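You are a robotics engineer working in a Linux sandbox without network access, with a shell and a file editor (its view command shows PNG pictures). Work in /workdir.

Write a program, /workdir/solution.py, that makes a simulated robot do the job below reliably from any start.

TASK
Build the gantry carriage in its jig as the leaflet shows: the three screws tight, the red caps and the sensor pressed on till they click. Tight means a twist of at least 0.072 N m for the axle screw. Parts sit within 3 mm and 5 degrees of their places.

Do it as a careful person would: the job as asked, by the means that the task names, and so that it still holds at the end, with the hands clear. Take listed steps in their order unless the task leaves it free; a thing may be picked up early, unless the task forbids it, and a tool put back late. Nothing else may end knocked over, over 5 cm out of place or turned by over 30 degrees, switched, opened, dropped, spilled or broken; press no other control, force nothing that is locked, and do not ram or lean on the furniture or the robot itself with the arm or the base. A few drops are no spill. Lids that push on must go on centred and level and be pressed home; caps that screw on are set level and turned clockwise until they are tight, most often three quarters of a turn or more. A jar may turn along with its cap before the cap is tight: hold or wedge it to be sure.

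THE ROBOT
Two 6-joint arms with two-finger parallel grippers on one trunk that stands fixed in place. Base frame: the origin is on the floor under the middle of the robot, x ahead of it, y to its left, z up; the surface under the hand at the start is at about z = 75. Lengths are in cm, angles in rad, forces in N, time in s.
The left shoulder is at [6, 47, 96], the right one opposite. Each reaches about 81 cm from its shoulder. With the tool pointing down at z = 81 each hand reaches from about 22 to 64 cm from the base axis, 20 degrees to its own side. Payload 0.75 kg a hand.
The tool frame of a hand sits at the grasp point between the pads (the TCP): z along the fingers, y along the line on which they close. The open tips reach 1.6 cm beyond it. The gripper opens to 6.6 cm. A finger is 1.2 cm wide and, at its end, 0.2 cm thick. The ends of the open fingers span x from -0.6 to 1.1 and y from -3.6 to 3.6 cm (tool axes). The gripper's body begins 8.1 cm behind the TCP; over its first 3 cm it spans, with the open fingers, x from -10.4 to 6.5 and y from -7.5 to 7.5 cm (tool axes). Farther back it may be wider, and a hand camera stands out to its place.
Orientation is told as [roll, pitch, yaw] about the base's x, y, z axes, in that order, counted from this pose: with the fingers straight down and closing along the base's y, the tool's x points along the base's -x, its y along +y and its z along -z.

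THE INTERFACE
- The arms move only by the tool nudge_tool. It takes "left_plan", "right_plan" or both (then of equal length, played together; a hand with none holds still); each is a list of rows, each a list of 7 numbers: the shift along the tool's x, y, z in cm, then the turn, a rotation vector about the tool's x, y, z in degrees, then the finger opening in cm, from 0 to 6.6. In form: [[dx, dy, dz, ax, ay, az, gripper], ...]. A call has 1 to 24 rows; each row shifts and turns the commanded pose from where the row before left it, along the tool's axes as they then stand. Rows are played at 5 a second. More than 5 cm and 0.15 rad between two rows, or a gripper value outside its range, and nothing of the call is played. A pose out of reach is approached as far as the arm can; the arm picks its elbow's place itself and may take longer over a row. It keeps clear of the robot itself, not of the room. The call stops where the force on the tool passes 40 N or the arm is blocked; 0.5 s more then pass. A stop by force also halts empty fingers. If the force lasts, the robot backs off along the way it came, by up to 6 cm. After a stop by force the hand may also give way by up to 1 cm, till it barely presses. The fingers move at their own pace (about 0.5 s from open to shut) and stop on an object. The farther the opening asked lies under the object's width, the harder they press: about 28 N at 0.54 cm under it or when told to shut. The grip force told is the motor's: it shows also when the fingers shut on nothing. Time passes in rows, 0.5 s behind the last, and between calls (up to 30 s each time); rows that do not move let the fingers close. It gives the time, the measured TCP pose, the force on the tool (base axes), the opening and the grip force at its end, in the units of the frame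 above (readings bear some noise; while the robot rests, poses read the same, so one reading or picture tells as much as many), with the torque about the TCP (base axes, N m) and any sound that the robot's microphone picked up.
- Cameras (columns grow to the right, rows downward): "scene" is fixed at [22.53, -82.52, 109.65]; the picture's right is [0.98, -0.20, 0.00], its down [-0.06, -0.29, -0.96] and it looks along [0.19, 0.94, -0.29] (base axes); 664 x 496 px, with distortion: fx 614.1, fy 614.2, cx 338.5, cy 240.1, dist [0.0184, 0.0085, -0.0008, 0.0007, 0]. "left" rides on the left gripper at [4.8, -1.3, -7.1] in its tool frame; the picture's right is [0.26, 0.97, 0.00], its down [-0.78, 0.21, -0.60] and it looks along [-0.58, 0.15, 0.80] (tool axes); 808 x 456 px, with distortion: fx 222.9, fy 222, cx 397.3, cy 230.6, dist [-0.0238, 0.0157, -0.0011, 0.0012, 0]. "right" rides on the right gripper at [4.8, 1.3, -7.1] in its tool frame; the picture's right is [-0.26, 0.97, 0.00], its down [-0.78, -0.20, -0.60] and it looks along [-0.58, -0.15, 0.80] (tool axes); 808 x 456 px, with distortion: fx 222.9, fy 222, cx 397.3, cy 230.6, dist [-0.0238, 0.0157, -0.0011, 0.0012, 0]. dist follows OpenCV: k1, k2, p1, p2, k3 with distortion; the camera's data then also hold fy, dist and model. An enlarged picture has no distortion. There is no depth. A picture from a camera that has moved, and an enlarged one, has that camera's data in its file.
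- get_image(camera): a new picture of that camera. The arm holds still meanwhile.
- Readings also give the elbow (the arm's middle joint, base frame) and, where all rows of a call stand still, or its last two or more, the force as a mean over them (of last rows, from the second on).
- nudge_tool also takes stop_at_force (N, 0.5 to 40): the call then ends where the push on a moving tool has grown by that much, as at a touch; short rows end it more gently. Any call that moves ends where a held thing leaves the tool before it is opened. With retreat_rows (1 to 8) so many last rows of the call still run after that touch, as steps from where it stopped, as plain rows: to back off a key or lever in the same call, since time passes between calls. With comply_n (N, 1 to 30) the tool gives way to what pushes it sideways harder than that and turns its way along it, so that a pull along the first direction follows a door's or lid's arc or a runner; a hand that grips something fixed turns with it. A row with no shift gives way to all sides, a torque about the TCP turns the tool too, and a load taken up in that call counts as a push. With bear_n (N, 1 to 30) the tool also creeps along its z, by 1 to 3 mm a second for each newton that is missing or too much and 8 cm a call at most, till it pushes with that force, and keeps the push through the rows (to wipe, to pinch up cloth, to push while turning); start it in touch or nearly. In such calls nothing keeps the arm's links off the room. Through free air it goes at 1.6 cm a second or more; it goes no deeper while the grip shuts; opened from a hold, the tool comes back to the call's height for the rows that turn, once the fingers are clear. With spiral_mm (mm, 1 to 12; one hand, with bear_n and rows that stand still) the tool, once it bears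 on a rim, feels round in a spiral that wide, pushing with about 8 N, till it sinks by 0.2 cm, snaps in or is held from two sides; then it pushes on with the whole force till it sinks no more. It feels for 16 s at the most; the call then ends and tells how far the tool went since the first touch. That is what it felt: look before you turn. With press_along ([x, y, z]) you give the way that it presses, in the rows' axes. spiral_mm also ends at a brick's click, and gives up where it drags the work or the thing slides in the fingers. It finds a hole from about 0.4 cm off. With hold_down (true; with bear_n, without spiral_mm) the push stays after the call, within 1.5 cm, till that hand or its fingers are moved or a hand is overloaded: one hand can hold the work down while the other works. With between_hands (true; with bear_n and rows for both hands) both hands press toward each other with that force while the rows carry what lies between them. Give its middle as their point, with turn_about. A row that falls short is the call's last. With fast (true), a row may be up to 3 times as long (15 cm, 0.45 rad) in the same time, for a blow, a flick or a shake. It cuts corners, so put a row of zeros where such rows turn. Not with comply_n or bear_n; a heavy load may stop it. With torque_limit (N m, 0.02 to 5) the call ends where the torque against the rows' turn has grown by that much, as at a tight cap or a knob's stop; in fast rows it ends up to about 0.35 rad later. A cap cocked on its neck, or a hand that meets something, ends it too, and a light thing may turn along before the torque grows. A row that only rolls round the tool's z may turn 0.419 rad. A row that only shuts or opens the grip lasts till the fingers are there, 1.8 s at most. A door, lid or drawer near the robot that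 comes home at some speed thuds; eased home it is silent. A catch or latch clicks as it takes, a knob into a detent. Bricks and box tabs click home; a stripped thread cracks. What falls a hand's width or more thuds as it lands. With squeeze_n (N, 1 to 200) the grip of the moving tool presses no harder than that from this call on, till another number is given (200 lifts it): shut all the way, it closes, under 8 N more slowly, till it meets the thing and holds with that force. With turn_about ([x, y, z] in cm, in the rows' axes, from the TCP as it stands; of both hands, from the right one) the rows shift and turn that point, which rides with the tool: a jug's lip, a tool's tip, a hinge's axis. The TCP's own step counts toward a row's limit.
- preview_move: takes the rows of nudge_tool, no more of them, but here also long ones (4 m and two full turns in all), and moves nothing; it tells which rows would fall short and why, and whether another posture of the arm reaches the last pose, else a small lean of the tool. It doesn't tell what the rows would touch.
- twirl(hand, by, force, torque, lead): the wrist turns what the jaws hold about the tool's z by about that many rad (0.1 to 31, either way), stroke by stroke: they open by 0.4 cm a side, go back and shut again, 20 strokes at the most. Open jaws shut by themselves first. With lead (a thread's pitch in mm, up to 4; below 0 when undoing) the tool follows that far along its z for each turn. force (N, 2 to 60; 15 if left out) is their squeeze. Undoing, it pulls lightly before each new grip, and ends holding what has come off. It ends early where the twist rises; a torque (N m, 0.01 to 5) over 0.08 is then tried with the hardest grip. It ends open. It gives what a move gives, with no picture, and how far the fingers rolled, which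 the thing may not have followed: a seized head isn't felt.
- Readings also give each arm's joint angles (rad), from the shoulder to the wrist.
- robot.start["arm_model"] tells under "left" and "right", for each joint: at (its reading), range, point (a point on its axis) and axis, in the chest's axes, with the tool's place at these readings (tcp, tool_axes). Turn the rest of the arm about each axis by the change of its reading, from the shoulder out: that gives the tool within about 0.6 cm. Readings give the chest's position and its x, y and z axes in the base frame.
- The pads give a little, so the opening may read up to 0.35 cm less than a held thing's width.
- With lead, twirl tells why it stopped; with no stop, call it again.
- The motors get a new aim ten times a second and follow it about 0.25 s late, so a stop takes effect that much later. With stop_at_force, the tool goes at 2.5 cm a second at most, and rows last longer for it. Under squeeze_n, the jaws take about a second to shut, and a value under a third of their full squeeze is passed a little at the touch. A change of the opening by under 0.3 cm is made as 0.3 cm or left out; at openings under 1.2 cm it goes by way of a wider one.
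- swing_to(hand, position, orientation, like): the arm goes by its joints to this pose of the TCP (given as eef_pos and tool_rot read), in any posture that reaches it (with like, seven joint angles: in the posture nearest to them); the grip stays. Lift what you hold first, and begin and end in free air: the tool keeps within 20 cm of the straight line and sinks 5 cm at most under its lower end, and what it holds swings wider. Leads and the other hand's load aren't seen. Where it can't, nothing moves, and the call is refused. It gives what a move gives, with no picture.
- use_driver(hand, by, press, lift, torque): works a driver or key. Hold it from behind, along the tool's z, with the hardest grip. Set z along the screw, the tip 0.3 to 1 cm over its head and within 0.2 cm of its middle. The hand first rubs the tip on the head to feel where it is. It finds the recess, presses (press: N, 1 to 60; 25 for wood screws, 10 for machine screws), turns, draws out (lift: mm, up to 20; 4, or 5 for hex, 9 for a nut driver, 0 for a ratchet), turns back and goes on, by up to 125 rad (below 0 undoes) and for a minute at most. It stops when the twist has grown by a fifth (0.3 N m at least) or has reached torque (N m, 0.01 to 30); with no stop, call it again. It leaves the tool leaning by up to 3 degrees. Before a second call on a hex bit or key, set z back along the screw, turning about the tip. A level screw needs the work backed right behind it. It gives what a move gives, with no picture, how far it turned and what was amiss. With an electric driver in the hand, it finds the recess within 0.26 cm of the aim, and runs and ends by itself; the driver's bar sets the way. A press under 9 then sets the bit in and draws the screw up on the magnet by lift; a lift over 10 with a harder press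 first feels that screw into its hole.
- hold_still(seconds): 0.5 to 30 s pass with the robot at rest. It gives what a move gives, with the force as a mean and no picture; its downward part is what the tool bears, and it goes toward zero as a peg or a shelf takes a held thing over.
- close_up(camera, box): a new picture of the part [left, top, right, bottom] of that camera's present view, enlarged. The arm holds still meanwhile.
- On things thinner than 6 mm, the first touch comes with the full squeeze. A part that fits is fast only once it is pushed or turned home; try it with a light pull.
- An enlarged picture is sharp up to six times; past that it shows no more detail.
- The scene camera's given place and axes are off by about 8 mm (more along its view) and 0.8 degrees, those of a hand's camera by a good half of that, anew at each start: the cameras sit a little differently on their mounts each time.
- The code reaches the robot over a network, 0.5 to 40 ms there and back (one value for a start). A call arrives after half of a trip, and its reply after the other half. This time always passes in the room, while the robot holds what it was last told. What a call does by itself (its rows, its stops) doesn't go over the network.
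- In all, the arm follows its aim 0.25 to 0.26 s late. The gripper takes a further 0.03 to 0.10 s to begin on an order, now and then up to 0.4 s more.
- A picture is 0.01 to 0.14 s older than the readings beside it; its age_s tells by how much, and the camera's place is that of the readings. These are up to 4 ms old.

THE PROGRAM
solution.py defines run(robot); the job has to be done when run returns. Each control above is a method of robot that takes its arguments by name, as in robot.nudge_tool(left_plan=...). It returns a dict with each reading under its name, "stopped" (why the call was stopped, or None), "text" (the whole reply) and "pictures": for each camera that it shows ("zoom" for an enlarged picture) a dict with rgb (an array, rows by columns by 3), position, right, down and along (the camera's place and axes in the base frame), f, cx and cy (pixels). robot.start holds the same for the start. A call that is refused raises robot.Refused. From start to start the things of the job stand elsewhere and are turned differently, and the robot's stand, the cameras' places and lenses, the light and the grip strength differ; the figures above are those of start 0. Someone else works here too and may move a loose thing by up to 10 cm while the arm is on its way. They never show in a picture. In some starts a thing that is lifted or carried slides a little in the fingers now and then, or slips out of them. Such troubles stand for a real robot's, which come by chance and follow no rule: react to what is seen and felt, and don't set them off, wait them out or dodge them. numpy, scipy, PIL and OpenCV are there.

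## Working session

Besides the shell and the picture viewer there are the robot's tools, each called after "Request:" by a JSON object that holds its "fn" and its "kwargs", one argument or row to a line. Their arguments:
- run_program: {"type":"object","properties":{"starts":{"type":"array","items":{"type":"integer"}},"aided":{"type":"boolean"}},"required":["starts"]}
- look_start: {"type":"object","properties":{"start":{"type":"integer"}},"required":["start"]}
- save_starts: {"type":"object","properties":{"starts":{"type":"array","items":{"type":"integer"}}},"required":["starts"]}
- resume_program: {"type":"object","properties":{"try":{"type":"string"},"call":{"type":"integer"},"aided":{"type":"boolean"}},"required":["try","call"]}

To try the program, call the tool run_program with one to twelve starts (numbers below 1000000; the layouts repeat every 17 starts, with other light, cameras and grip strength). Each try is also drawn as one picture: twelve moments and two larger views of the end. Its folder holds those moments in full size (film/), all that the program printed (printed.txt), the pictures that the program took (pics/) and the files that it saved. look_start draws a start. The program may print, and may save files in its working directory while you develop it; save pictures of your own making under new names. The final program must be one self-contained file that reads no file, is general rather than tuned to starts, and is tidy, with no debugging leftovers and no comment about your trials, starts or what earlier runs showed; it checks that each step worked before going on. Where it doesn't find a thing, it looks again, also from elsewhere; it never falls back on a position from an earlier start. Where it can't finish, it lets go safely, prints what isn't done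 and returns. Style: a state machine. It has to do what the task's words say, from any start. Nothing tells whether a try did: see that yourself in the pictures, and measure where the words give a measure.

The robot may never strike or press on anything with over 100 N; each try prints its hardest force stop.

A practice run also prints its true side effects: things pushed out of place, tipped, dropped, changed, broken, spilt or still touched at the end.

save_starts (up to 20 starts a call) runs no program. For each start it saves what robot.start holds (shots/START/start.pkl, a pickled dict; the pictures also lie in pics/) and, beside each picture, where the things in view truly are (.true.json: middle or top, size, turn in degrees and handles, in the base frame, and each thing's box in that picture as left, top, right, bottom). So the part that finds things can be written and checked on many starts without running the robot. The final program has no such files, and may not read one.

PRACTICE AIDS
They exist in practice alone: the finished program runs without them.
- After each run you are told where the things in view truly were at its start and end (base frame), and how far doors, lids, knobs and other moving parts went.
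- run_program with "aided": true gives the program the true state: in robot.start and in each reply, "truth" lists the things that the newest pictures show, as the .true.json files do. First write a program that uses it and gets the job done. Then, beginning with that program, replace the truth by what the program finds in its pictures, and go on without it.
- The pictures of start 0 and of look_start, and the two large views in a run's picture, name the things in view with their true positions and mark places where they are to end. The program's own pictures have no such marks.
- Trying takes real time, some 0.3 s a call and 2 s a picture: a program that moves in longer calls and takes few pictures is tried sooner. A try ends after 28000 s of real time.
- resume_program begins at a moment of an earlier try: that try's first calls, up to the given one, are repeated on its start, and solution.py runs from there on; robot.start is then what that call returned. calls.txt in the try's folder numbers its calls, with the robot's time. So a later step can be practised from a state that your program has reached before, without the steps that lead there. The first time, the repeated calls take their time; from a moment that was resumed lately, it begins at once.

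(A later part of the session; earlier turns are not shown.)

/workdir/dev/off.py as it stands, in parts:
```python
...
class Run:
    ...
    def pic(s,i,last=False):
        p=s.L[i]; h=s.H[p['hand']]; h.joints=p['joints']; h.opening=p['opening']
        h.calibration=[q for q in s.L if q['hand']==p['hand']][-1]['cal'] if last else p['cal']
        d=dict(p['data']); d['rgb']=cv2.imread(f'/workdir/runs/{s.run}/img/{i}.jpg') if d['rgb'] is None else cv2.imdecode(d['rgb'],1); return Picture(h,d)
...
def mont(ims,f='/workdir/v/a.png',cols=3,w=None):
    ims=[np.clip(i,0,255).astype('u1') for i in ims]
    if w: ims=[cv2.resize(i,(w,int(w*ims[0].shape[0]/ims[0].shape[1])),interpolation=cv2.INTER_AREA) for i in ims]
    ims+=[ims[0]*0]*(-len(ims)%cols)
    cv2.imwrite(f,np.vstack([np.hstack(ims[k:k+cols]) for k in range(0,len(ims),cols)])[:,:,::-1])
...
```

```bash
cd /workdir; cut -c1-150 runs/071_start262/log.txt; ls runs/071_start262
```

```text
FIT call 500 t 0 w 648 
      way [[40.0, -26.0, 82.0], [38.0, -10.0, 83.0], [43.0, -5.0, 83.0]] 3.5
      pic #0
    held 0.97 [-0.19 -0.04  1.27] [ 1.06 -0.33 -1.63]
    unmoved 0.30
      pic #1
    support 0.95 [0.57 0.12 0.98] [ 0.06 -0.05 -0.11]
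      step [0.69 0.25 2.56] [ 0.15 -0.11 -0.56] None [1.7 0.4 3.7]
      step [-1.89  0.22 -2.41] [-0.12  0.43 -0.05] None [ 4.4  4.  -5. ]
      step [ 0.46 -0.14 -0.85] [0.55 0.   0.06] None [ 3.3  2.3 -2.3]
    after settle opening 0.78
      pic #2
      scene sc01set
      wobble [ 0.54 -0.41 -0.08] [-0.22 -0.06 -0.19] [-5.8 -3.6  4.3]
    after wobble_towards opening 0.78
      pic #3
      scene sc02wob
      wobble [-0.69 -1.54 -3.57] [-0.57  0.01 -0.05] [-1.5 -3.4  5.9]
    after wobble_towards opening 0.78
      pic #4
      scene sc03wob
    attempts 1 stays above 1.569886297210843
      !! 517 stopped in row 1 (right hand): the force on the tool passed its limit  []
axle screw in the rear right post: the right arm was stopped: stopped in row 1 (right hand): the force on the tool passed its limit at 40 N (the readi
RECOVER call 518 t 619.1 w 716 
    after rise opening 1.78
      pic #5
      scene sc04ris
SET_DOWN call 521 t 620.5 w 726 
      way [[38.0, -10.0, 85.0], [40.0, -26.0, 82.0], [40.0, -33.0, 80.0]] 3.5
      step [ 0.73  2.03 -1.11] [ 0.55 -0.26 -0.49] 0 [-1.4 -0.1  2.3]
      step [1.33 0.73 1.77] [ 0.08 -0.57 -0.04] 5 [ 1.2 -0.4  2.5]
      step [2.48 0.87 1.97] [ 0.1  -0.69 -0.07] 5 [ 0.3 -0.4  4.3]
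      step [ 2.93  1.27 -0.03] [ 0.03 -0.57  0.06] 5 [-7.8 -5.1 14.3]
      step [ 2.61  1.4  -2.44] [-0.28 -0.21  0.36] 5 [-13.5  -7.6  22.6]
    after set_fingers opening 1.78
      pic #6
      scene sc05set
    after rise opening 1.78
      pic #7
      scene sc06ris
NEXT_STEP call 536 t 635.9 w 743 
PLAN call 536 t 635.9 w 743 axle screw in the rear right post
    move right axle screw FIT  8.8 [ 40.53 -32.2   75.26] [42.91 -3.35 79.54] tilts [23, 55]
APPROACH call 536 t 635.9 w 747 
      way [[40.0, -33.0, 80.0], [39.0, -33.0, 80.0], [39.0, -33.0, 80.0]] 3.5
      pic #8
NEXT_STEP call 539 t 642.2 w 753 
PLAN call 539 t 642.2 w 753 axle screw in the rear right post
    move right axle screw RELAY  9.5 [ 29.26 -10.65  75.26] [ 28.11 -12.18  75.26] tilts [7, 7]
APPROACH call 539 t 642.2 w 755 
      way [[34.0, -28.0, 80.0], [29.0, -11.0, 80.0], [29.0, -11.0, 80.0]] 3.5
      pic #9
      pic #10
    identify idler cap 1.00 1.00 [ 36.15 -23.38  75.59] red
      pic #11
    edges 0.56 [ 0.34 -0.15 -0.69]
    located 0.98 [-0.95 -0.45  0.  ]
      step [-0.16 -0.69  1.05] [ 0.46 -0.08  0.41] None [-3.  -4.5  2.2]
    after settle opening 1.78
      pic #12
      scene sc07set
      pic #13
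    edges 0.66 [ 0.07 -0.    0.09]
    located 0.97 [ 0.41 -0.12  0.09]
PICK call 549 t 650.9 w 767 
      step [-0.07  1.16 -0.72] [0.67 0.21 0.21] None [0.4 1.6 2.8]
    after settle opening 1.78
      pic #14
      scene sc08set
      step [0.28 1.96 0.14] [0.37 0.5  0.21] 5 [1.  1.8 0.7]
      step [-0.21  1.52  1.91] [0.31 0.6  0.32] 5 [-2.1 -3.3 10. ]
      step [-0.21  1.42 -2.5 ] [0.31 0.6  0.32] 5 [-2.9 -4.8 15.3]
    felt -0.13 [-0.21  1.42  1.33]
      step [-0.59 -0.4  -1.01] [0.4  0.45 0.1 ] 0 [-2.3 -2.5 -1.4]
    after settle opening 1.78
      pic #15
      scene sc09set
      step [-1.16 -1.05 -0.41] [0.27 0.45 0.11] 1.0005094985365373 [-1.2 -2.   4.2]
    after set_fingers opening 0.78
      pic #16
      scene sc10set
    gripped 0.78 [-0.74 -0.95  2.33]
    after rise opening 0.78
      pic #17
      scene sc11ris
      pic #18
    held 0.92 [ 0.6  -0.74 -0.46] [ 2.15 -1.68  2.4 ]
SET_DOWN call 567 t 659.1 w 783 
      way [[29.0, -11.0, 80.0], [28.0, -13.0, 80.0], [28.0, -13.0, 80.0]] 3.5
      step [0.22 1.2  1.55] [ 0.   -0.15  0.03] 0 [0.3 0.  1.6]
      step [1.01 0.98 4.92] [-0.04 -0.32  0.03] 5 [1.4 0.3 1.9]
      step [0.51 0.53 1.  ] [-0.2  -0.08  0.45] 5 [-0.7 -1.7 11.9]
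      step [ 0.38  0.55 -2.42] [-0.11 -0.02  0.45] 5 [-5.  -6.8 16.5]
    after set_fingers opening 1.78
      pic #19
      scene sc12set
    after rise opening 1.78
      pic #20
      scene sc13ris
NEXT_STEP call 580 t 670.5 w 801 
PLAN call 580 t 670.5 w 801 axle screw in the rear right post
    move right axle screw FIT  3.2 [ 28.26 -12.26  75.26] [42.91 -3.35 79.54] tilts [38, 40]
APPROACH call 580 t 670.5 w 801 
      way [[29.0, -13.0, 82.0], [29.0, -14.0, 80.0], [29.0, -14.0, 80.0]] 3.5
      pic #21
      pic #22
    edges 0.69 [-0.36  1.22 -0.87]
    located 0.92 [-0.26  0.48 -0.87]
      step [-1.4  -0.07 -0.68] [-0.31  0.12  0.25] None [0.9 0.8 3. ]
    after settle opening 1.78
      pic #23
      scene sc14set
      pic #24
    edges 0.73 [ 0.67 -0.3   0.18]
    located 0.93 [ 0.28 -0.29  0.18]
PICK call 589 t 676.6 w 811 
      step [ 1.52 -0.05  0.77] [-0.04  0.03  0.3 ] None [-0.9 -1.1  3.3]
      step [ 0.04 -0.7  -0.87] [ 0.27 -0.1  -0.02] None [-1.3 -2.1  0.1]
    after settle opening 1.78
      pic #25
      scene sc15set
      step [0.27 0.98 3.41] [ 0.6   0.32 -0.34] 5 [0.5 0.4 6.6]
      step [-0.48  0.93 -2.55] [ 0.18  0.22 -0.18] 5 [-0.2 -6.2 18.5]
    felt 0.00 [-0.48  0.93 -0.02]
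      step [-0.01  0.38  0.39] [ 0.16 -0.17  0.2 ] 0 [ 0.3 -0.3 -4.6]
    after settle opening 1.78
      pic #26
      scene sc16set
      step [ 0.09  0.12 -0.54] [ 0.01 -0.05  0.17] 1.000185922578641 [-3.7 -2.7  5.2]
    after set_fingers opening 0.78
      pic #27
      scene sc17set
    gripped 0.78 [ 0.44 -1.99  0.26]
    after rise opening 0.78
      pic #28
      scene sc18ris
      pic #29
    held 0.91 [ 0.12  0.66 -0.18] [-1.39 -0.53 -2.59]
FIT call 607 t 684.7 w 827 
      way [[29.0, -14.0, 80.0], [32.0, -16.0, 86.0], [43.0, -5.0, 84.0]] 3.5
      pic #30
    held 0.92 [-3.05 -0.91 -3.34] [  1.59 -18.93   3.28]
    unmoved 0.41
      pic #31
    support 0.92 [ 0.65 -0.38  0.78] [ 0.03 -0.08  0.14]
      step [-28.89  26.55   4.54] [6.8  4.81 8.34] None [ 2.9  1.4 -0.4]
      step [ 0.91  4.9  -1.15] [ 0.04 -0.2  -0.01] None [-6.7 -3.9  2.1]
      step [-2.98  1.4  -0.57] [-0.46 -0.34  0.64] None [-4.9 -5.5  4.3]
    after settle opening 0.78
      pic #32
      scene sc19set
      wobble [-5.53  1.74 -5.08] [-0.76  0.39  0.94] [ 0.  -2.3  5.9]
    after wobble_towards opening 0.78
      pic #33
      scene sc20wob
    after rise opening 0.78
      pic #34
      scene sc21ris
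      pic #35
    held 0.81 [-0.17  0.17 -1.4 ] [-0.92 -4.38  0.17]
    unmoved 0.66
      pic #36
    support 0.90 [-0.33  0.51  1.21] [ 0.12 -0.05 -0.09]
    room [-0.93]
axle screw in the rear right post: the axle screw has turned too far in the fingers
RECOVER call 626 t 703.8 w 923 
    after rise opening 0.78
      pic #37
      scene sc22ris
SET_DOWN call 629 t 706.3 w 926 
      way [[37.0, -5.0, 86.0], [34.0, -9.0, 85.0], [29.0, -14.0, 80.0]] 3.5
      step [0.49 1.71 2.35] [0.29 0.39 0.01] 0 [-0.6 -1.4  3.3]
      step [1.07 1.21 4.62] [0.13 0.29 0.11] 5 [-2.  -3.2  8.6]
      step [ 0.46 -1.12 -2.75] [-0.31  0.02  0.23] 5 [-5.4 -7.6 16.5]
    after set_fingers opening 1.8
      pic #38
      scene sc23set
    after rise opening 1.78
      pic #39
      scene sc24ris
NEXT_STEP call 642 t 720.6 w 944 
PLAN call 642 t 720.6 w 944 axle screw in the rear right post
NEXT_STEP call 642 t 720.6 w 944 
PLAN call 642 t 720.6 w 944 tool plate
    move left tool plate FIT  1.3 [39.3   0.84 79.54] [39.28  0.83 79.54] tilts [15, 15]
SIGHT_POSTS call 642 t 720.6 w 944 
      way [[29.0, -14.0, 80.0], [29.0, -45.0, 103.0], [29.0, -45.0, 103.0]] 3.5
      way [[29.0, 45.0, 103.0], [39.0, 1.0, 85.0], [39.0, 1.0, 85.0]] 3.5
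      pic #40
    support 1.00 [-0.08  0.49 -0.2 ] [-0.16  0.52 -0.05]
APPROACH call 648 t 734.0 w 953 
      way [[38.0, 0.0, 85.0], [39.0, 1.0, 85.0], [39.0, 1.0, 85.0]] 3.5
      pic #41
      pic #42
      pic #43
    located 0.94 [-0.98  1.46  0.61]
      step [ 1.13 -1.85  0.53] [-0.36 -0.25 -0.21] None [ 0.5 -1.9  2. ]
    after settle opening 4.48
      pic #44
      scene sc25set
PICK call 656 t 737.4 w 958 
      step [ 0.06  0.25 -2.06] [ 0.02 -0.02  0.04] None [-0.7  1.2  2.5]
      step [ 0.02  0.53 -0.83] [-0.08 -0.14  0.03] 0 [-0.2  1.2  2.2]
    after settle opening 4.48
      pic #45
      scene sc26set
    after set_fingers opening 3.56
      pic #46
      scene sc27set
    gripped 3.56 [-0.2   0.32 -0.75]
    after rise opening 3.56
      pic #47
      scene sc28ris
      pic #48
    held 0.90 [0.63 0.26 0.38] [-0.05 -0.09 -0.06]
LAY_PLATE call 668 t 742.3 w 976 
      way [[38.0, 1.0, 84.0], [39.0, 1.0, 84.0], [39.0, 1.0, 84.0]] 3.5
      pic #49
    held 0.90 [-0.   -0.02 -0.  ] [0.02 0.05 0.04]
      step [ 1.07 -0.55  1.71] [-0.26 -0.13  0.02] None [-4.5  7.8  0. ]
      step [ 0.42 -0.45 -1.65] [-0.53 -0.12 -0.38] None [-2.4  4.6 -3.7]
      step [ 0.29 -0.66 -0.15] [-0.43 -0.01 -0.21] None [ 2.7 -6.  -2.6]
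      step [ 0.75 -0.8   0.07] [-0.54 -0.14  0.1 ] None [-2.1  3.3 -3.9]
      step [-0.02  0.76  0.08] [-0.05  0.11  0.01] None [ 3.4 -6.6 -2.1]
      step [0.2  0.41 0.78] [-0.15  0.05 -0.02] None [ 5.7 -7.7  0.4]
    after settle opening 3.56
      pic #50
      scene sc29set
      step [ 0.44 -0.12 -1.08] [-0.16  0.39  0.18] 1 [ 4.3 -8.4  5.1]
      step [ 0.61 -0.13 -0.68] [0.06 0.09 0.41] 1 [-3.5  0.9  2.4]
      step [ 0.86 -0.02 -0.52] [0.06 0.27 0.3 ] 1 [ 4.1 -8.4  4.5]
      step [ 1.22  0.04 -0.64] [ 0.23 -0.02  0.45] 1 [-0.3 -2.7  3.9]
      step [ 1.47  0.05 -0.58] [0.23 0.16 0.29] 1 [ 4.3 -8.8  3.7]
    after settle opening 3.56
      pic #51
      scene sc30set
    laid [ 0.4   0.05 -0.58] [0.23 0.16 0.29]
    after set_fingers opening 4.56
      pic #52
      scene sc31set
    after rise opening 4.56
      pic #53
      scene sc32ris
INSPECT_PLATE call 692 t 756.9 w 1037 
      way [[39.0, 1.0, 85.0], [39.0, 1.0, 85.0], [39.0, 1.0, 85.0]] 3.5
      pic #54
    support 0.95 [-0.48  0.6   1.  ] [ 0.18 -0.42 -0.03]
    worst hole 0.08
STEP_DONE call 695 t 759.0 w 1040 
NEXT_STEP call 695 t 759.0 w 1040 
PLAN call 695 t 759.0 w 1040 axle screw in the rear right post
    move right axle screw RELAY  10.0 [ 28.36 -12.37  76.08] [ 27.72 -12.86  75.26] tilts [30, 7]
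APPROACH call 695 t 759.0 w 1042 
      way [[39.0, 1.0, 85.0], [29.0, 45.0, 103.0], [29.0, 45.0, 103.0]] 3.5
      way [[29.0, -45.0, 103.0], [29.0, -14.0, 80.0], [29.0, -14.0, 80.0]] 3.5
      pic #55
      pic #56
    edges 0.48 [-0.88 -0.3  -6.26]
    located 0.71 [-0.97  5.92  0.  ]
    edges 0.59 [-0.27  0.09 -0.66]
    lies otherwise 0.98 0.71
NEXT_STEP call 702 t 772.3 w 1052 
PLAN call 702 t 772.3 w 1052 axle screw in the rear right post
    move right axle screw FIT  5.4 [ 28.16 -11.79  75.26] [42.83 -3.32 79.54] tilts [43, 35]
APPROACH call 702 t 772.3 w 1052 
      way [[30.0, -14.0, 79.0], [29.0, -14.0, 79.0], [29.0, -14.0, 79.0]] 3.5
      pic #57
      pic #58
    edges 0.68 [-0.32  0.24 -1.02]
    located 0.98 [-0.09  0.16 -1.02]
      step [ 0.74 -0.12 -1.02] [-0.19 -0.2  -0.55] None [1.5 0.5 2.7]
    after settle opening 1.78
      pic #59
      scene sc33set
      pic #60
    edges 0.69 [ 0.07 -0.04  0.83]
    located 0.98 [ 0.05 -0.04  0.83]
PICK call 711 t 777.4 w 1059 
      step [-0.16  1.11  1.27] [0.16 0.04 0.09] None [-0.1 -1.   3.5]
    after settle opening 1.78
      pic #61
      scene sc34set
      step [-0.5   1.48  1.01] [0.26 0.19 0.22] 5 [-1.4 -2.4 10.5]
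      step [-0.83  1.33 -2.59] [-0.45  0.02  0.3 ] 5 [-0.9 -4.9 15.6]
    felt 0.03 [-0.83  1.33 -0.31]
      step [-1.84  0.94 -1.88] [-0.29  0.55  0.59] 0 [ 3.6  1.6 -4.6]
      step [ 0.83  1.06 -1.16] [-0.05  0.16  0.05] 0 [-3.7 -3.9  3.1]
    after settle opening 1.78
      pic #62
      scene sc35set
      step [-0.38  0.51 -0.67] [-0.    0.29  0.52] 1.0003576795013842 [0.7 0.5 2.9]
    after set_fingers opening 0.78
      pic #63
      scene sc36set
    gripped 0.78 [ 0.48 -2.12  0.08]
    after rise opening 0.78
      pic #64
      scene sc37ris
      pic #65
    held 0.97 [0.26 0.51 0.33] [-2.89  1.28  0.94]
FIT call 729 t 785.5 w 1072 
      way [[29.0, -14.0, 82.0], [38.0, -9.0, 84.0], [43.0, -4.0, 84.0]] 3.5
      pic #66
    held 0.94 [ 0.05 -0.01 -0.12] [ 1.05 -0.03  1.32]
    unmoved 0.94
      pic #67
    support 0.84 [ 0.56 -1.38  0.26] [ 0.43 -0.    0.33]
      step [  1.82  -5.75 -10.61] [-0.65  0.1  -0.1 ] None [-1.9  1.9  9. ]
      step [ 2.38 -6.9  -9.33] [-0.76  0.04 -0.19] None [0.  3.8 6.2]
      step [ 3.68 -7.61 -8.03] [-0.77  0.13 -0.47] None [-4.1  1.8  8.5]
    after settle opening 0.78
      pic #68
      scene sc38set
      wobble [ 2.75 -7.35 -8.34] [-0.85 -0.3  -0.68] [-4.8  0.6 11.1]
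    after wobble_towards opening 0.77
      pic #69
      scene sc39wob
    after rise opening 0.77
      pic #70
      scene sc40ris
      pic #71
    held 0.73 [ 1.07 -0.42 -4.54] [ 4.52 14.37  1.52]
    unmoved 0.26
      pic #72
    support 0.81 [ 0.68 -2.99 -0.94] [0.14 0.03 0.55]
    room [1.6]
      step [-18.83  11.63  -0.59] [0.52 3.33 4.55] None [0.8 1.7 2.7]
      step [-7.23  5.98  2.05] [0.36 0.28 1.18] None [-4.1 -5.   3.5]
      step [ 0.24 -0.57 -0.13] [-0.34 -0.06 -0.18] None [0.6 0.1 0.8]
    after settle opening 0.77
      pic #73
      scene sc41set
      wobble [ 0.41 -2.68 -3.12] [-0.81  0.25 -0.39] [-2.3 -0.9  7.8]
    after wobble_towards opening 0.77
      pic #74
      scene sc42wob
    after rise opening 0.77
      pic #75
      scene sc43ris
      pic #76
    held 0.78 [ 0.56  0.11 -2.81] [-1.96 11.74  0.05]
    unmoved 0.37
      pic #77
    support 0.82 [ 0.58 -1.87  0.01] [ 0.5  -0.06  0.63]
    room [0.85]
      step [-9.86  8.74  0.24] [1.18 1.94 2.77] None [1.7 1.4 2.1]
      step [2.07 1.28 1.47] [ 0.28 -0.02  0.22] None [-6.3 -3.8  2.4]
      step [0.46 0.58 0.89] [ 0.3  -0.09  0.35] None [ 0.2 -0.6 -2.6]
    after settle opening 0.77
      pic #78
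      scene sc44set
      wobble [-1.07 -2.14 -3.98] [-0.97  0.74  0.71] [0.8 0.2 6. ]
    after wobble_towards opening 0.78
      pic #79
      scene sc45wob
    after rise opening 0.78
      pic #80
      scene sc46ris
      pic #81
    held 0.70 [-0.9  -0.55  0.54] [ 2.72 -2.26 -1.43]
    unmoved 0.41
      pic #82
    support 0.72 [ 1.18 -1.83 -0.05] [ 0.55 -0.    0.1 ]
    room [0.15]
      step [-1.27  1.99  1.  ] [0.07 0.02 0.67] None [-6.3 -2.4  2.7]
      step [-1.04  0.98 -0.15] [-0.28  0.1   0.41] None [ 0.  -1.7  0. ]
    after settle opening 0.78
      pic #83
      scene sc47set
      wobble [-3.33 -1.63 -4.44] [-0.94  0.59 -0.32] [-5.1 -2.6  6.2]
    after wobble_towards opening 0.78
      pic #84
      scene sc48wob
    after rise opening 0.78
      pic #85
      scene sc49ris
      pic #86
    held 0.69 [-0.35 -0.09  0.54] [ 0.89 -1.65  0.34]
    unmoved 0.66
      pic #87
    support 0.76 [ 1.23 -2.13 -0.43] [ 0.34 -0.04  0.21]
    room [0.1]
      step [-1.19  0.71 -0.44] [ 0.49 -0.13 -0.06] None [ 0.3 -0.5 -0.7]
    after settle opening 0.78
      pic #88
      scene sc50set
      wobble [-1.56 -0.87 -4.3 ] [-0.78  0.04  0.06] [-3.8 -2.3  6.2]
    after wobble_towards opening 0.78
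< truncated lines 390-1369 >
...  step [ 0.03 -4.87 -4.25] [-0.5   0.84  0.16] None [4.4 5.2 4. ]
      step [ 0.58 -4.37 -4.38] [-0.77  0.61 -0.01] None [-3.5  0.3  3.7]
    after settle opening 0.78
      pic #309
      scene sc178set
      wobble [ 0.04 -7.56 -8.45] [-1.19  0.71 -0.22] [-3.6  1.1  8.1]
    after wobble_towards opening 0.78
      pic #310
      scene sc179wob
    after rise opening 0.78
      pic #311
      scene sc180ris
      pic #312
    held 0.47 [-2.96  0.59 -0.29] [ -0.2  -11.17  -5.07]
    unmoved 0.35
axle screw in the rear right post: the axle screw does not sit between the fingers
RECOVER call 1524 t 1360.8 w 2737 
    after rise opening 0.78
      pic #313
      scene sc181ris
SET_DOWN call 1527 t 1363.0 w 2740 
      way [[38.0, -9.0, 86.0], [29.0, -12.0, 80.0], [29.0, -12.0, 80.0]] 3.5
      step [-0.91  1.62  1.19] [0.35 0.31 0.5 ] 0 [-2.4 -3.3  4.5]
      step [1.78 3.29 4.84] [ 0.88 -0.06 -0.09] 5 [-1.7 -2.4  6.5]
      step [-0.25  0.42 -2.49] [-0.05  0.18  0.11] 5 [-3.8 -5.4 16.5]
    after set_fingers opening 1.78
      pic #314
      scene sc182set
    after rise opening 1.78
      pic #315
      scene sc183ris
NEXT_STEP call 1540 t 1376.9 w 2759 
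PLAN call 1540 t 1376.9 w 2759 axle screw in the rear right post
NEXT_STEP call 1540 t 1376.9 w 2759 
PLAN call 1540 t 1376.9 w 2759 tool plate
    move left tool plate FIT  1.3 [39.23  0.8  79.54] [39.28  0.83 79.54] tilts [15, 15]
SIGHT_POSTS call 1540 t 1376.9 w 2759 
      way [[29.0, -12.0, 80.0], [29.0, -45.0, 103.0], [29.0, -45.0, 103.0]] 3.5
      way [[29.0, 45.0, 104.0], [39.0, 1.0, 85.0], [39.0, 1.0, 85.0]] 3.5
      pic #316
    support 0.99 [-0.05  0.39 -0.02] [-0.01  0.43 -0.01]
APPROACH call 1547 t 1391.8 w 2770 
      way [[39.0, 1.0, 86.0], [39.0, 1.0, 85.0], [39.0, 1.0, 85.0]] 3.5
      pic #317
      pic #318
      pic #319
    located 0.94 [0.25 0.62 0.54]
      step [ 0.49 -0.51 -0.49] [-0.32 -0.05  0.09] None [ 1.3 -1.6  3.6]
    after settle opening 4.56
      pic #320
      scene sc184set
PICK call 1555 t 1395.2 w 2776 
      step [ 0.53 -0.19 -1.18] [-0.25 -0.05 -0.2 ] None [-2.7  4.9  1. ]
      step [ 1.26 -0.84  0.96] [0.13 0.11 0.2 ] 0 [ 3.7 -7.  -1.1]
      step [-0.58  2.08 -0.97] [0.9  0.55 0.01] 0 [ 1.3 -1.5 -1.9]
      step [-0.19  1.4  -0.79] [ 0.92 -0.14 -0.01] 0 [ 2.4 -4.  -2.6]
      step [-0.04 -1.06  1.46] [ 0.19 -0.19  0.33] 0 [ 5.3 -9.6 -0.1]
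    after settle opening 4.55
      pic #321
      scene sc185set
    after set_fingers opening 3.56
      pic #322
      scene sc186set
    gripped 3.56 [ 0.95 -0.65  1.35]
    after rise opening 3.56
      pic #323
      scene sc187ris
      pic #324
    held 0.89 [-0.61  0.24 -0.37] [-0.29  0.06  0.17]
LAY_PLATE call 1570 t 1402.7 w 2801 
      way [[39.0, 1.0, 84.0], [39.0, 1.0, 83.0], [39.0, 1.0, 83.0]] 3.5
      pic #325
    held 0.88 [-0.02  0.01  0.03] [ 0.03 -0.04  0.  ]
      step [ 0.71 -0.35  1.04] [ 0.29 -0.29  0.11] None [-2.1  2.6  0.2]
      step [ 1.08 -0.46  1.81] [ 0.08 -0.29 -0.  ] None [-1.1  0.2 -4.6]
      step [ 1.08 -0.56  1.71] [ 0.08 -0.29 -0.  ] None [-2.6  6.1 -4.5]
      step [ 0.58 -0.08  0.21] [ 0.08 -0.29 -0.08] None [-4.6  7.3 -4. ]
      step [ 0.23 -0.16  0.09] [ 0.07 -0.17 -0.02] None [-1.3  1.1 -2.8]
    after settle opening 3.56
      pic #326
      scene sc188set
      step [ 0.77 -0.29 -1.11] [0.28 0.05 0.31] 1 [ 4.6 -8.8  2.8]
      step [ 0.76 -0.33 -0.61] [0.39 0.1  0.34] 1 [ 0.5 -0.6  2.6]
      step [ 0.56  0.6  -0.57] [-0.1   0.05  0.07] 1 [-7.5 13.3  3.7]
      step [ 0.86  0.57 -0.79] [-0.03 -0.35 -0.05] 1 [-6.   7.5 -1.5]
      step [-0.01  1.11 -0.54] [-0.04 -0.06  0.02] 1 [ 5.4 -8.5  3.1]
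    after settle opening 3.56
      pic #327
      scene sc189set
    laid [-0.01  0.71 -0.54] [-0.04 -0.06  0.02]
    after set_fingers opening 4.56
      pic #328
      scene sc190set
    after rise opening 4.56
      pic #329
      scene sc191ris
INSPECT_PLATE call 1593 t 1416.8 w 2856 
      way [[39.0, 1.0, 85.0], [39.0, 1.0, 85.0], [39.0, 1.0, 85.0]] 3.5
      pic #330
    support 0.95 [ 0.11 -0.04  0.91] [ 0.14 -0.24  0.06]
    worst hole 0.02
STEP_DONE call 1596 t 1418.9 w 2858 
NEXT_STEP call 1596 t 1418.9 w 2858 
PLAN call 1596 t 1418.9 w 2858 axle screw in the rear right post
    move right axle screw RELAY  12.2 [28.45 -9.58 75.26] [ 33.96 -15.82  75.26] tilts [12, 12]
APPROACH call 1596 t 1418.9 w 2862 
      way [[39.0, 1.0, 85.0], [29.0, 45.0, 103.0], [29.0, 45.0, 103.0]] 3.5
      way [[29.0, -45.0, 103.0], [28.0, -10.0, 80.0], [28.0, -10.0, 80.0]] 3.5
      pic #331
      pic #332
    identify round spacer 0.28 0.43 [27.79 -9.68 75.54] grey
    edges 0.61 [ 0.82  2.32 -7.72]
    identify axle screw 0.98 0.93 [28.4  -9.58 75.43] grey
NEXT_STEP call 1603 t 1434.8 w 2875 
PLAN call 1603 t 1434.8 w 2875 axle screw in the rear right post
    move right axle screw FIT  4.2 [28.36 -8.8  75.26] [42.9  -3.37 79.54] tilts [33, 45]
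APPROACH call 1603 t 1434.8 w 2875 
      way [[29.0, -10.0, 80.0], [28.0, -11.0, 80.0], [28.0, -11.0, 80.0]] 3.5
      pic #333
      pic #334
    edges 0.65 [ 0.09  1.41 -1.09]
    located 0.95 [ 0.04  0.55 -1.09]
      step [0.67 1.12 0.37] [ 0.63  0.45 -0.17] None [-0.1 -1.1  3.2]
    after settle opening 1.78
      pic #335
      scene sc192set
      pic #336
    edges 0.75 [ 0.18 -0.47  0.46]
    located 0.92 [ 0.02 -0.33  0.46]
PICK call 1612 t 1441.6 w 2883 
      step [-1.23  2.01  1.1 ] [0.43 0.52 0.68] None [-0.2 -1.4  2.3]
      step [-0.17 -0.38 -0.26] [-0.29  0.26  0.32] None [ 1.5  1.7 -1.8]
    after settle opening 1.78
      pic #337
      scene sc193set
      step [1.4 1.4 2.9] [0.05 0.13 0.11] 5 [-0.3 -0.5  6.8]
      step [ 0.91  1.21 -2.23] [-0.19  0.16  0.14] 5 [ -8.1 -14.4  22.5]
    felt -0.04 [0.91 1.21 0.41]
      step [0.21 1.12 0.88] [ 0.31 -0.03  0.11] 0 [-1.4 -1.7 -0.5]
      step [-0.2   0.91  1.08] [ 0.04 -0.25  0.38] 0 [ 2.6  2.7 -1. ]
    after settle opening 1.78
      pic #338
      scene sc194set
      step [ 0.22 -0.24 -0.77] [-0.2  -0.18 -0.07] 1.0001064434081326 [-0.9 -1.   7.3]
    after set_fingers opening 0.78
      pic #339
      scene sc195set
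    gripped 0.78 [-0.87 -0.83  0.08]
    after rise opening 0.78
      pic #340
      scene sc196ris
      pic #341
    held 0.86 [ 0.48  0.97 -1.4 ] [-2.18 -1.39 -3.32]
FIT call 1631 t 1451.3 w 2898 
      way [[28.0, -11.0, 80.0], [38.0, -10.0, 88.0], [43.0, -5.0, 83.0]] 3.5
      pic #342
    held 0.97 [ 0.14 -0.81 -0.14] [1.98 0.33 2.43]
    unmoved 0.95
      pic #343
    support 0.93 [ 0.5  -0.42  1.03] [ 0.01 -0.06  0.08]
      step [-2.02 -0.57 -6.19] [-0.91 -0.06  0.31] None [-4.8 -5.   9.4]
      step [-0.92 -3.16 -4.47] [-0.39  0.02 -0.  ] None [-6.  -6.3  7.4]
      step [-1.06 -3.97 -3.92] [-0.11  0.42 -0.04] None [2.8 2.2 5.2]
    after settle opening 0.78
      pic #344
      scene sc197set
      wobble [-1.06 -7.76 -8.42] [-1.34  0.67  0.18] [3.1 6.  9.3]
    after wobble_towards opening 0.78
      pic #345
      scene sc198wob
    after rise opening 0.78
      pic #346
      scene sc199ris
      pic #347
    held 0.55 [-3.34  0.02 -3.89] [ -3.77 -23.14   1.96]
    unmoved 0.28
      pic #348
    support 0.91 [ 0.25 -0.29  1.13] [-0.04 -0.06  0.06]
    room [-0.93]
axle screw in the rear right post: the axle screw has turned too far in the fingers
RECOVER call 1650 t 1468.3 w 2954 
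    after rise opening 0.78
      pic #349
      scene sc200ris
SET_DOWN call 1653 t 1470.8 w 2961 
      way [[38.0, -9.0, 88.0], [28.0, -10.0, 80.0], [28.0, -10.0, 80.0]] 3.5
      step [0.86 3.07 1.83] [ 0.92 -0.07 -0.11] 0 [-2.8 -2.5  3.2]
      step [0.57 3.24 3.83] [ 0.76  0.15 -0.2 ] 5 [-1.  -2.2  6.8]
      step [-0.28  0.65 -1.44] [-0.32  0.33 -0.19] 5 [-3.9 -6.3 16.6]
      step [-0.95 -1.42 -2.49] [-1.09  0.4  -0.1 ] 5 [-1.8 -4.7 17.6]
    after set_fingers opening 1.78
      pic #350
      scene sc201set
    after rise opening 1.78
      pic #351
      scene sc202ris
NEXT_STEP call 1667 t 1485.5 w 2982 
PLAN call 1667 t 1485.5 w 2982 axle screw in the rear right post
    move right axle screw RELAY  10.6 [28.49 -8.72 76.08] [ 27.82 -12.47  75.26] tilts [15, 22]
APPROACH call 1667 t 1485.5 w 2984 
      way [[29.0, -10.0, 82.0], [29.0, -11.0, 80.0], [29.0, -11.0, 80.0]] 3.5
      pic #352
      pic #353
    edges 0.27 [-1.1  -0.07 -4.05]
    located 0.70 [2.04 4.42 0.  ]
    edges 0.46 [-0.48 -0.11 -2.78]
    lies otherwise 0.99 0.70
NEXT_STEP call 1672 t 1494.7 w 2992 
PLAN call 1672 t 1494.7 w 2992 axle screw in the rear right post
    move right axle screw FIT  6.7 [28.59 -8.35 75.26] [42.9  -3.37 79.54] tilts [23, 55]
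APPROACH call 1672 t 1494.7 w 2992 
      way [[29.0, -11.0, 80.0], [29.0, -10.0, 80.0], [29.0, -10.0, 80.0]] 3.5
      pic #354
      pic #355
    edges 0.79 [ 0.04  0.88 -0.97]
    located 0.97 [ 0.91  1.59 -0.97]
      step [-1.09  0.43 -0.31] [ 0.13  0.7  -0.28] None [ 0.1 -0.4  2.3]
    after settle opening 1.78
      pic #356
nd.settle(lifted(move.source @ move.grasp.pose, 1.3), across=0.2, height=0.3)
    ~~~~~~~~~~~^^^^^^^^^^^^^^^^^^^^^^^^^^^^^^^^^^^^^^^^^^^^^^^^^^^^^^^^^^^^^^^^^^^^
  File "/workdir/dev/dbg.py", line 103, in g
    self.zoom(p+lathe([(1.5,-2),(1.5,1)])); SCENE(A,n[:3],shift(p),half=30); return r
                                            ~~~~~^^^^^^^^^^^^^^^^^^^^^^^^^^
  File "/workdir/dev/dbg.py", line 35, in SCENE
    r=A.robot.close_up(camera='scene',box=[int(max(x-half*1.33,0)),int(max(y-half,0)),int(min(x+half*1.33,663)),int(min(y+half,495))])['pictures']['zo
      ~~~~~~~~~~~~~~~~^^^^^^^^^^^^^^^^^^^^^^^^^^^^^^^^^^^^^^^^^^^^^^^^^^^^^^^^^^^^^^^^^^^^^^^^^^^^^^^^^^^^^^^^^^^^^^^^^^^^^^^^^^^^^^^^
  File "/workdir/dev/dbg.py", line 42, in f
    if time.time()-T0>LIMIT[0]: raise RuntimeError('watchdog')
                                ^^^^^^^^^^^^^^^^^^^^^^^^^^^^^^
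RuntimeError: watchdog

calls.txt
data.pkl
film
film.png
fr.pkl
img
log.txt
marks.pkl
pics
printed.txt
sc01set.pkl
sc01set.png
sc02wob.pkl
sc02wob.png
sc03wob.pkl
sc03wob.png
sc04ris.pkl
sc04ris.png
sc05set.pkl
sc05set.png
sc06ris.pkl
sc06ris.png
sc07set.pkl
sc07set.png
sc08set.pkl
sc08set.png
sc09set.pkl
sc09set.png
sc100ris.pkl
sc100ris.png
sc101ris.pkl
sc101ris.png
sc102set.pkl
sc102set.png
sc103ris.pkl
sc103ris.png
sc104set.pkl
sc104set.png
sc105set.pkl
sc105set.png
sc106set.pkl
sc106set.png
sc107set.pkl
sc107set.png
sc108set.pkl
sc108set.png
sc109ris.pkl
sc109ris.png
sc10set.pkl
sc10set.png
sc110set.pkl
sc110set.png
sc111set.pkl
sc111set.png
sc112set.pkl
sc112set.png
sc113set.pkl
sc113set.png
sc114ris.pkl
sc114ris.png
sc115set.pkl
sc115set.png
sc116wob.pkl
sc116wob.png
sc117ris.pkl
sc117ris.png
sc118ris.pkl
sc118ris.png
sc119set.pkl
sc119set.png
sc11ris.pkl
sc11ris.png
sc120ris.pkl
sc120ris.png
sc121set.pkl
sc121set.png
sc122set.pkl
sc122set.png
sc123set.pkl
sc123set.png
sc124ris.pkl
sc124ris.png
sc125set.pkl
sc125set.png
sc126set.pkl
sc126set.png
sc127set.pkl
sc127set.png
sc128ris.pkl
sc128ris.png
sc129set.pkl
sc129set.png
sc12set.pkl
sc12set.png
sc130set.pkl
sc130set.png
sc131set.pkl
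sc131set.png
sc132set.pkl
sc132set.png
sc133ris.pkl
sc133ris.png
sc134set.pkl
sc134set.png
sc135wob.pkl
sc135wob.png
sc136ris.pkl
sc136ris.png
sc137set.pkl
sc137set.png
sc138wob.pkl
sc138wob.png
sc139ris.pkl
sc139ris.png
sc13ris.pkl
sc13ris.png
sc140set.pkl
sc140set.png
sc141wob.pkl
sc141wob.png
sc142ris.pkl
sc142ris.png
sc143set.pkl
sc143set.png
sc144wob.pkl
sc144wob.png
sc145ris.pkl
sc145ris.png
sc146set.pkl
sc146set.png
sc147wob.pkl
sc147wob.png
sc148ris.pkl
sc148ris.png
sc149set.pkl
sc149set.png
sc14set.pkl
sc14set.png
sc150wob.pkl
sc150wob.png
sc151ris.pkl
sc151ris.png
sc152set.pkl
sc152set.png
sc153wob.pkl
sc153wob.png
sc154ris.pkl
sc154ris.png
sc155set.pkl
sc155set.png
sc156wob.pkl
sc156wob.png
sc157ris.pkl
sc157ris.png
sc158set.pkl
sc158set.png
sc159wob.pkl
sc159wob.png
sc15set.pkl
sc15set.png
sc160ris.pkl
sc160ris.png
sc161set.pkl
sc161set.png
sc162wob.pkl
sc162wob.png
sc163ris.pkl
sc163ris.png
sc164set.pkl
sc164set.png
sc165wob.pkl
sc165wob.png
sc166ris.pkl
sc166ris.png
sc167set.pkl
sc167set.png
sc168wob.pkl
sc168wob.png
sc169ris.pkl
sc169ris.png
sc16set.pkl
sc16set.png
sc170ris.pkl
sc170ris.png
sc171set.pkl
sc171set.png
sc172ris.pkl
sc172ris.png
sc173set.pkl
sc173set.png
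sc174set.pkl
sc174set.png
sc175set.pkl
sc175set.png
sc176set.pkl
sc176set.png
sc177ris.pkl
sc177ris.png
sc178set.pkl
sc178set.png
sc179wob.pkl
sc179wob.png
sc17set.pkl
sc17set.png
sc180ris.pkl
sc180ris.png
sc181ris.pkl
sc181ris.png
sc182set.pkl
sc182set.png
sc183ris.pkl
sc183ris.png
sc184set.pkl
sc184set.png
sc185set.pkl
sc185set.png
sc186set.pkl
sc186set.png
sc187ris.pkl
sc187ris.png
sc188set.pkl
sc188set.png
sc189set.pkl
sc189set.png
sc18ris.pkl
sc18ris.png
sc190set.pkl
sc190set.png
sc191ris.pkl
sc191ris.png
sc192set.pkl
sc192set.png
sc193set.pkl
sc193set.png
sc194set.pkl
sc194set.png
sc195set.pkl
sc195set.png
sc196ris.pkl
sc196ris.png
sc197set.pkl
sc197set.png
sc198wob.pkl
sc198wob.png
sc199ris.pkl
sc199ris.png
sc19set.pkl
sc19set.png
sc200ris.pkl
sc200ris.png
sc201set.pkl
sc201set.png
sc202ris.pkl
sc202ris.png
sc20wob.pkl
sc20wob.png
sc21ris.pkl
sc21ris.png
sc22ris.pkl
sc22ris.png
sc23set.pkl
sc23set.png
sc24ris.pkl
sc24ris.png
sc25set.pkl
sc25set.png
sc26set.pkl
sc26set.png
sc27set.pkl
sc27set.png
sc28ris.pkl
sc28ris.png
sc29set.pkl
sc29set.png
sc30set.pkl
sc30set.png
sc31set.pkl
sc31set.png
sc32ris.pkl
sc32ris.png
sc33set.pkl
sc33set.png
sc34set.pkl
sc34set.png
sc35set.pkl
sc35set.png
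sc36set.pkl
sc36set.png
sc37ris.pkl
sc37ris.png
sc38set.pkl
sc38set.png
sc39wob.pkl
sc39wob.png
sc40ris.pkl
sc40ris.png
sc41set.pkl
sc41set.png
sc42wob.pkl
sc42wob.png
sc43ris.pkl
sc43ris.png
sc44set.pkl
sc44set.png
sc45wob.pkl
sc45wob.png
sc46ris.pkl
sc46ris.png
sc47set.pkl
sc47set.png
sc48wob.pkl
sc48wob.png
sc49ris.pkl
sc49ris.png
sc50set.pkl
sc50set.png
sc51wob.pkl
sc51wob.png
sc52ris.pkl
sc52ris.png
sc53ris.pkl
sc53ris.png
sc54set.pkl
sc54set.png
sc55ris.pkl
sc55ris.png
sc56set.pkl
sc56set.png
sc57set.pkl
sc57set.png
sc58set.pkl
sc58set.png
sc59set.pkl
sc59set.png
sc60ris.pkl
sc60ris.png
sc61ris.pkl
sc61ris.png
sc62set.pkl
sc62set.png
sc63ris.pkl
sc63ris.png
sc64set.pkl
sc64set.png
sc65set.pkl
sc65set.png
sc66set.pkl
sc66set.png
sc67set.pkl
sc67set.png
sc68ris.pkl
sc68ris.png
sc69ris.pkl
sc69ris.png
sc70set.pkl
sc70set.png
sc71ris.pkl
sc71ris.png
sc72set.pkl
sc72set.png
sc73set.pkl
sc73set.png
sc74set.pkl
sc74set.png
sc75ris.pkl
sc75ris.png
sc76set.pkl
sc76set.png
sc77set.pkl
sc77set.png
sc78set.pkl
sc78set.png
sc79ris.pkl
sc79ris.png
sc80set.pkl
sc80set.png
sc81set.pkl
sc81set.png
sc82set.pkl
sc82set.png
sc83set.pkl
sc83set.png
sc84ris.pkl
sc84ris.png
sc85ris.pkl
sc85ris.png
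sc86set.pkl
sc86set.png
sc87ris.pkl
sc87ris.png
sc88set.pkl
sc88set.png
sc89set.pkl
sc89set.png
sc90set.pkl
sc90set.png
sc91set.pkl
sc91set.png
sc92ris.pkl
sc92ris.png
sc93ris.pkl
sc93ris.png
sc94set.pkl
sc94set.png
sc95ris.pkl
sc95ris.png
sc96set.pkl
sc96set.png
sc97set.pkl
sc97set.png
sc98set.pkl
sc98set.png
sc99set.pkl
sc99set.png
solution.py
wall.pkl
```

```bash
cd /workdir/dev; cat > t92.py <<'E'
from off import *
R=Run(sys.argv[1]); I=eval(sys.argv[2]); S=sys.argv[3].split()
ims=[R.pic(i).data['rgb'] for i in I]+[cv2.resize(cv2.imread(f'/workdir/runs/{sys.argv[1]}/{s}.png')[:,:,::-1],(808,606))[75:531] for s in S]
mont(ims,cols=len(I),w=480)
E
python3 t92.py 071_start262 "[2,3,4,5]" "sc01set sc02wob sc03wob sc04ris"
```

```text
(no output)
```

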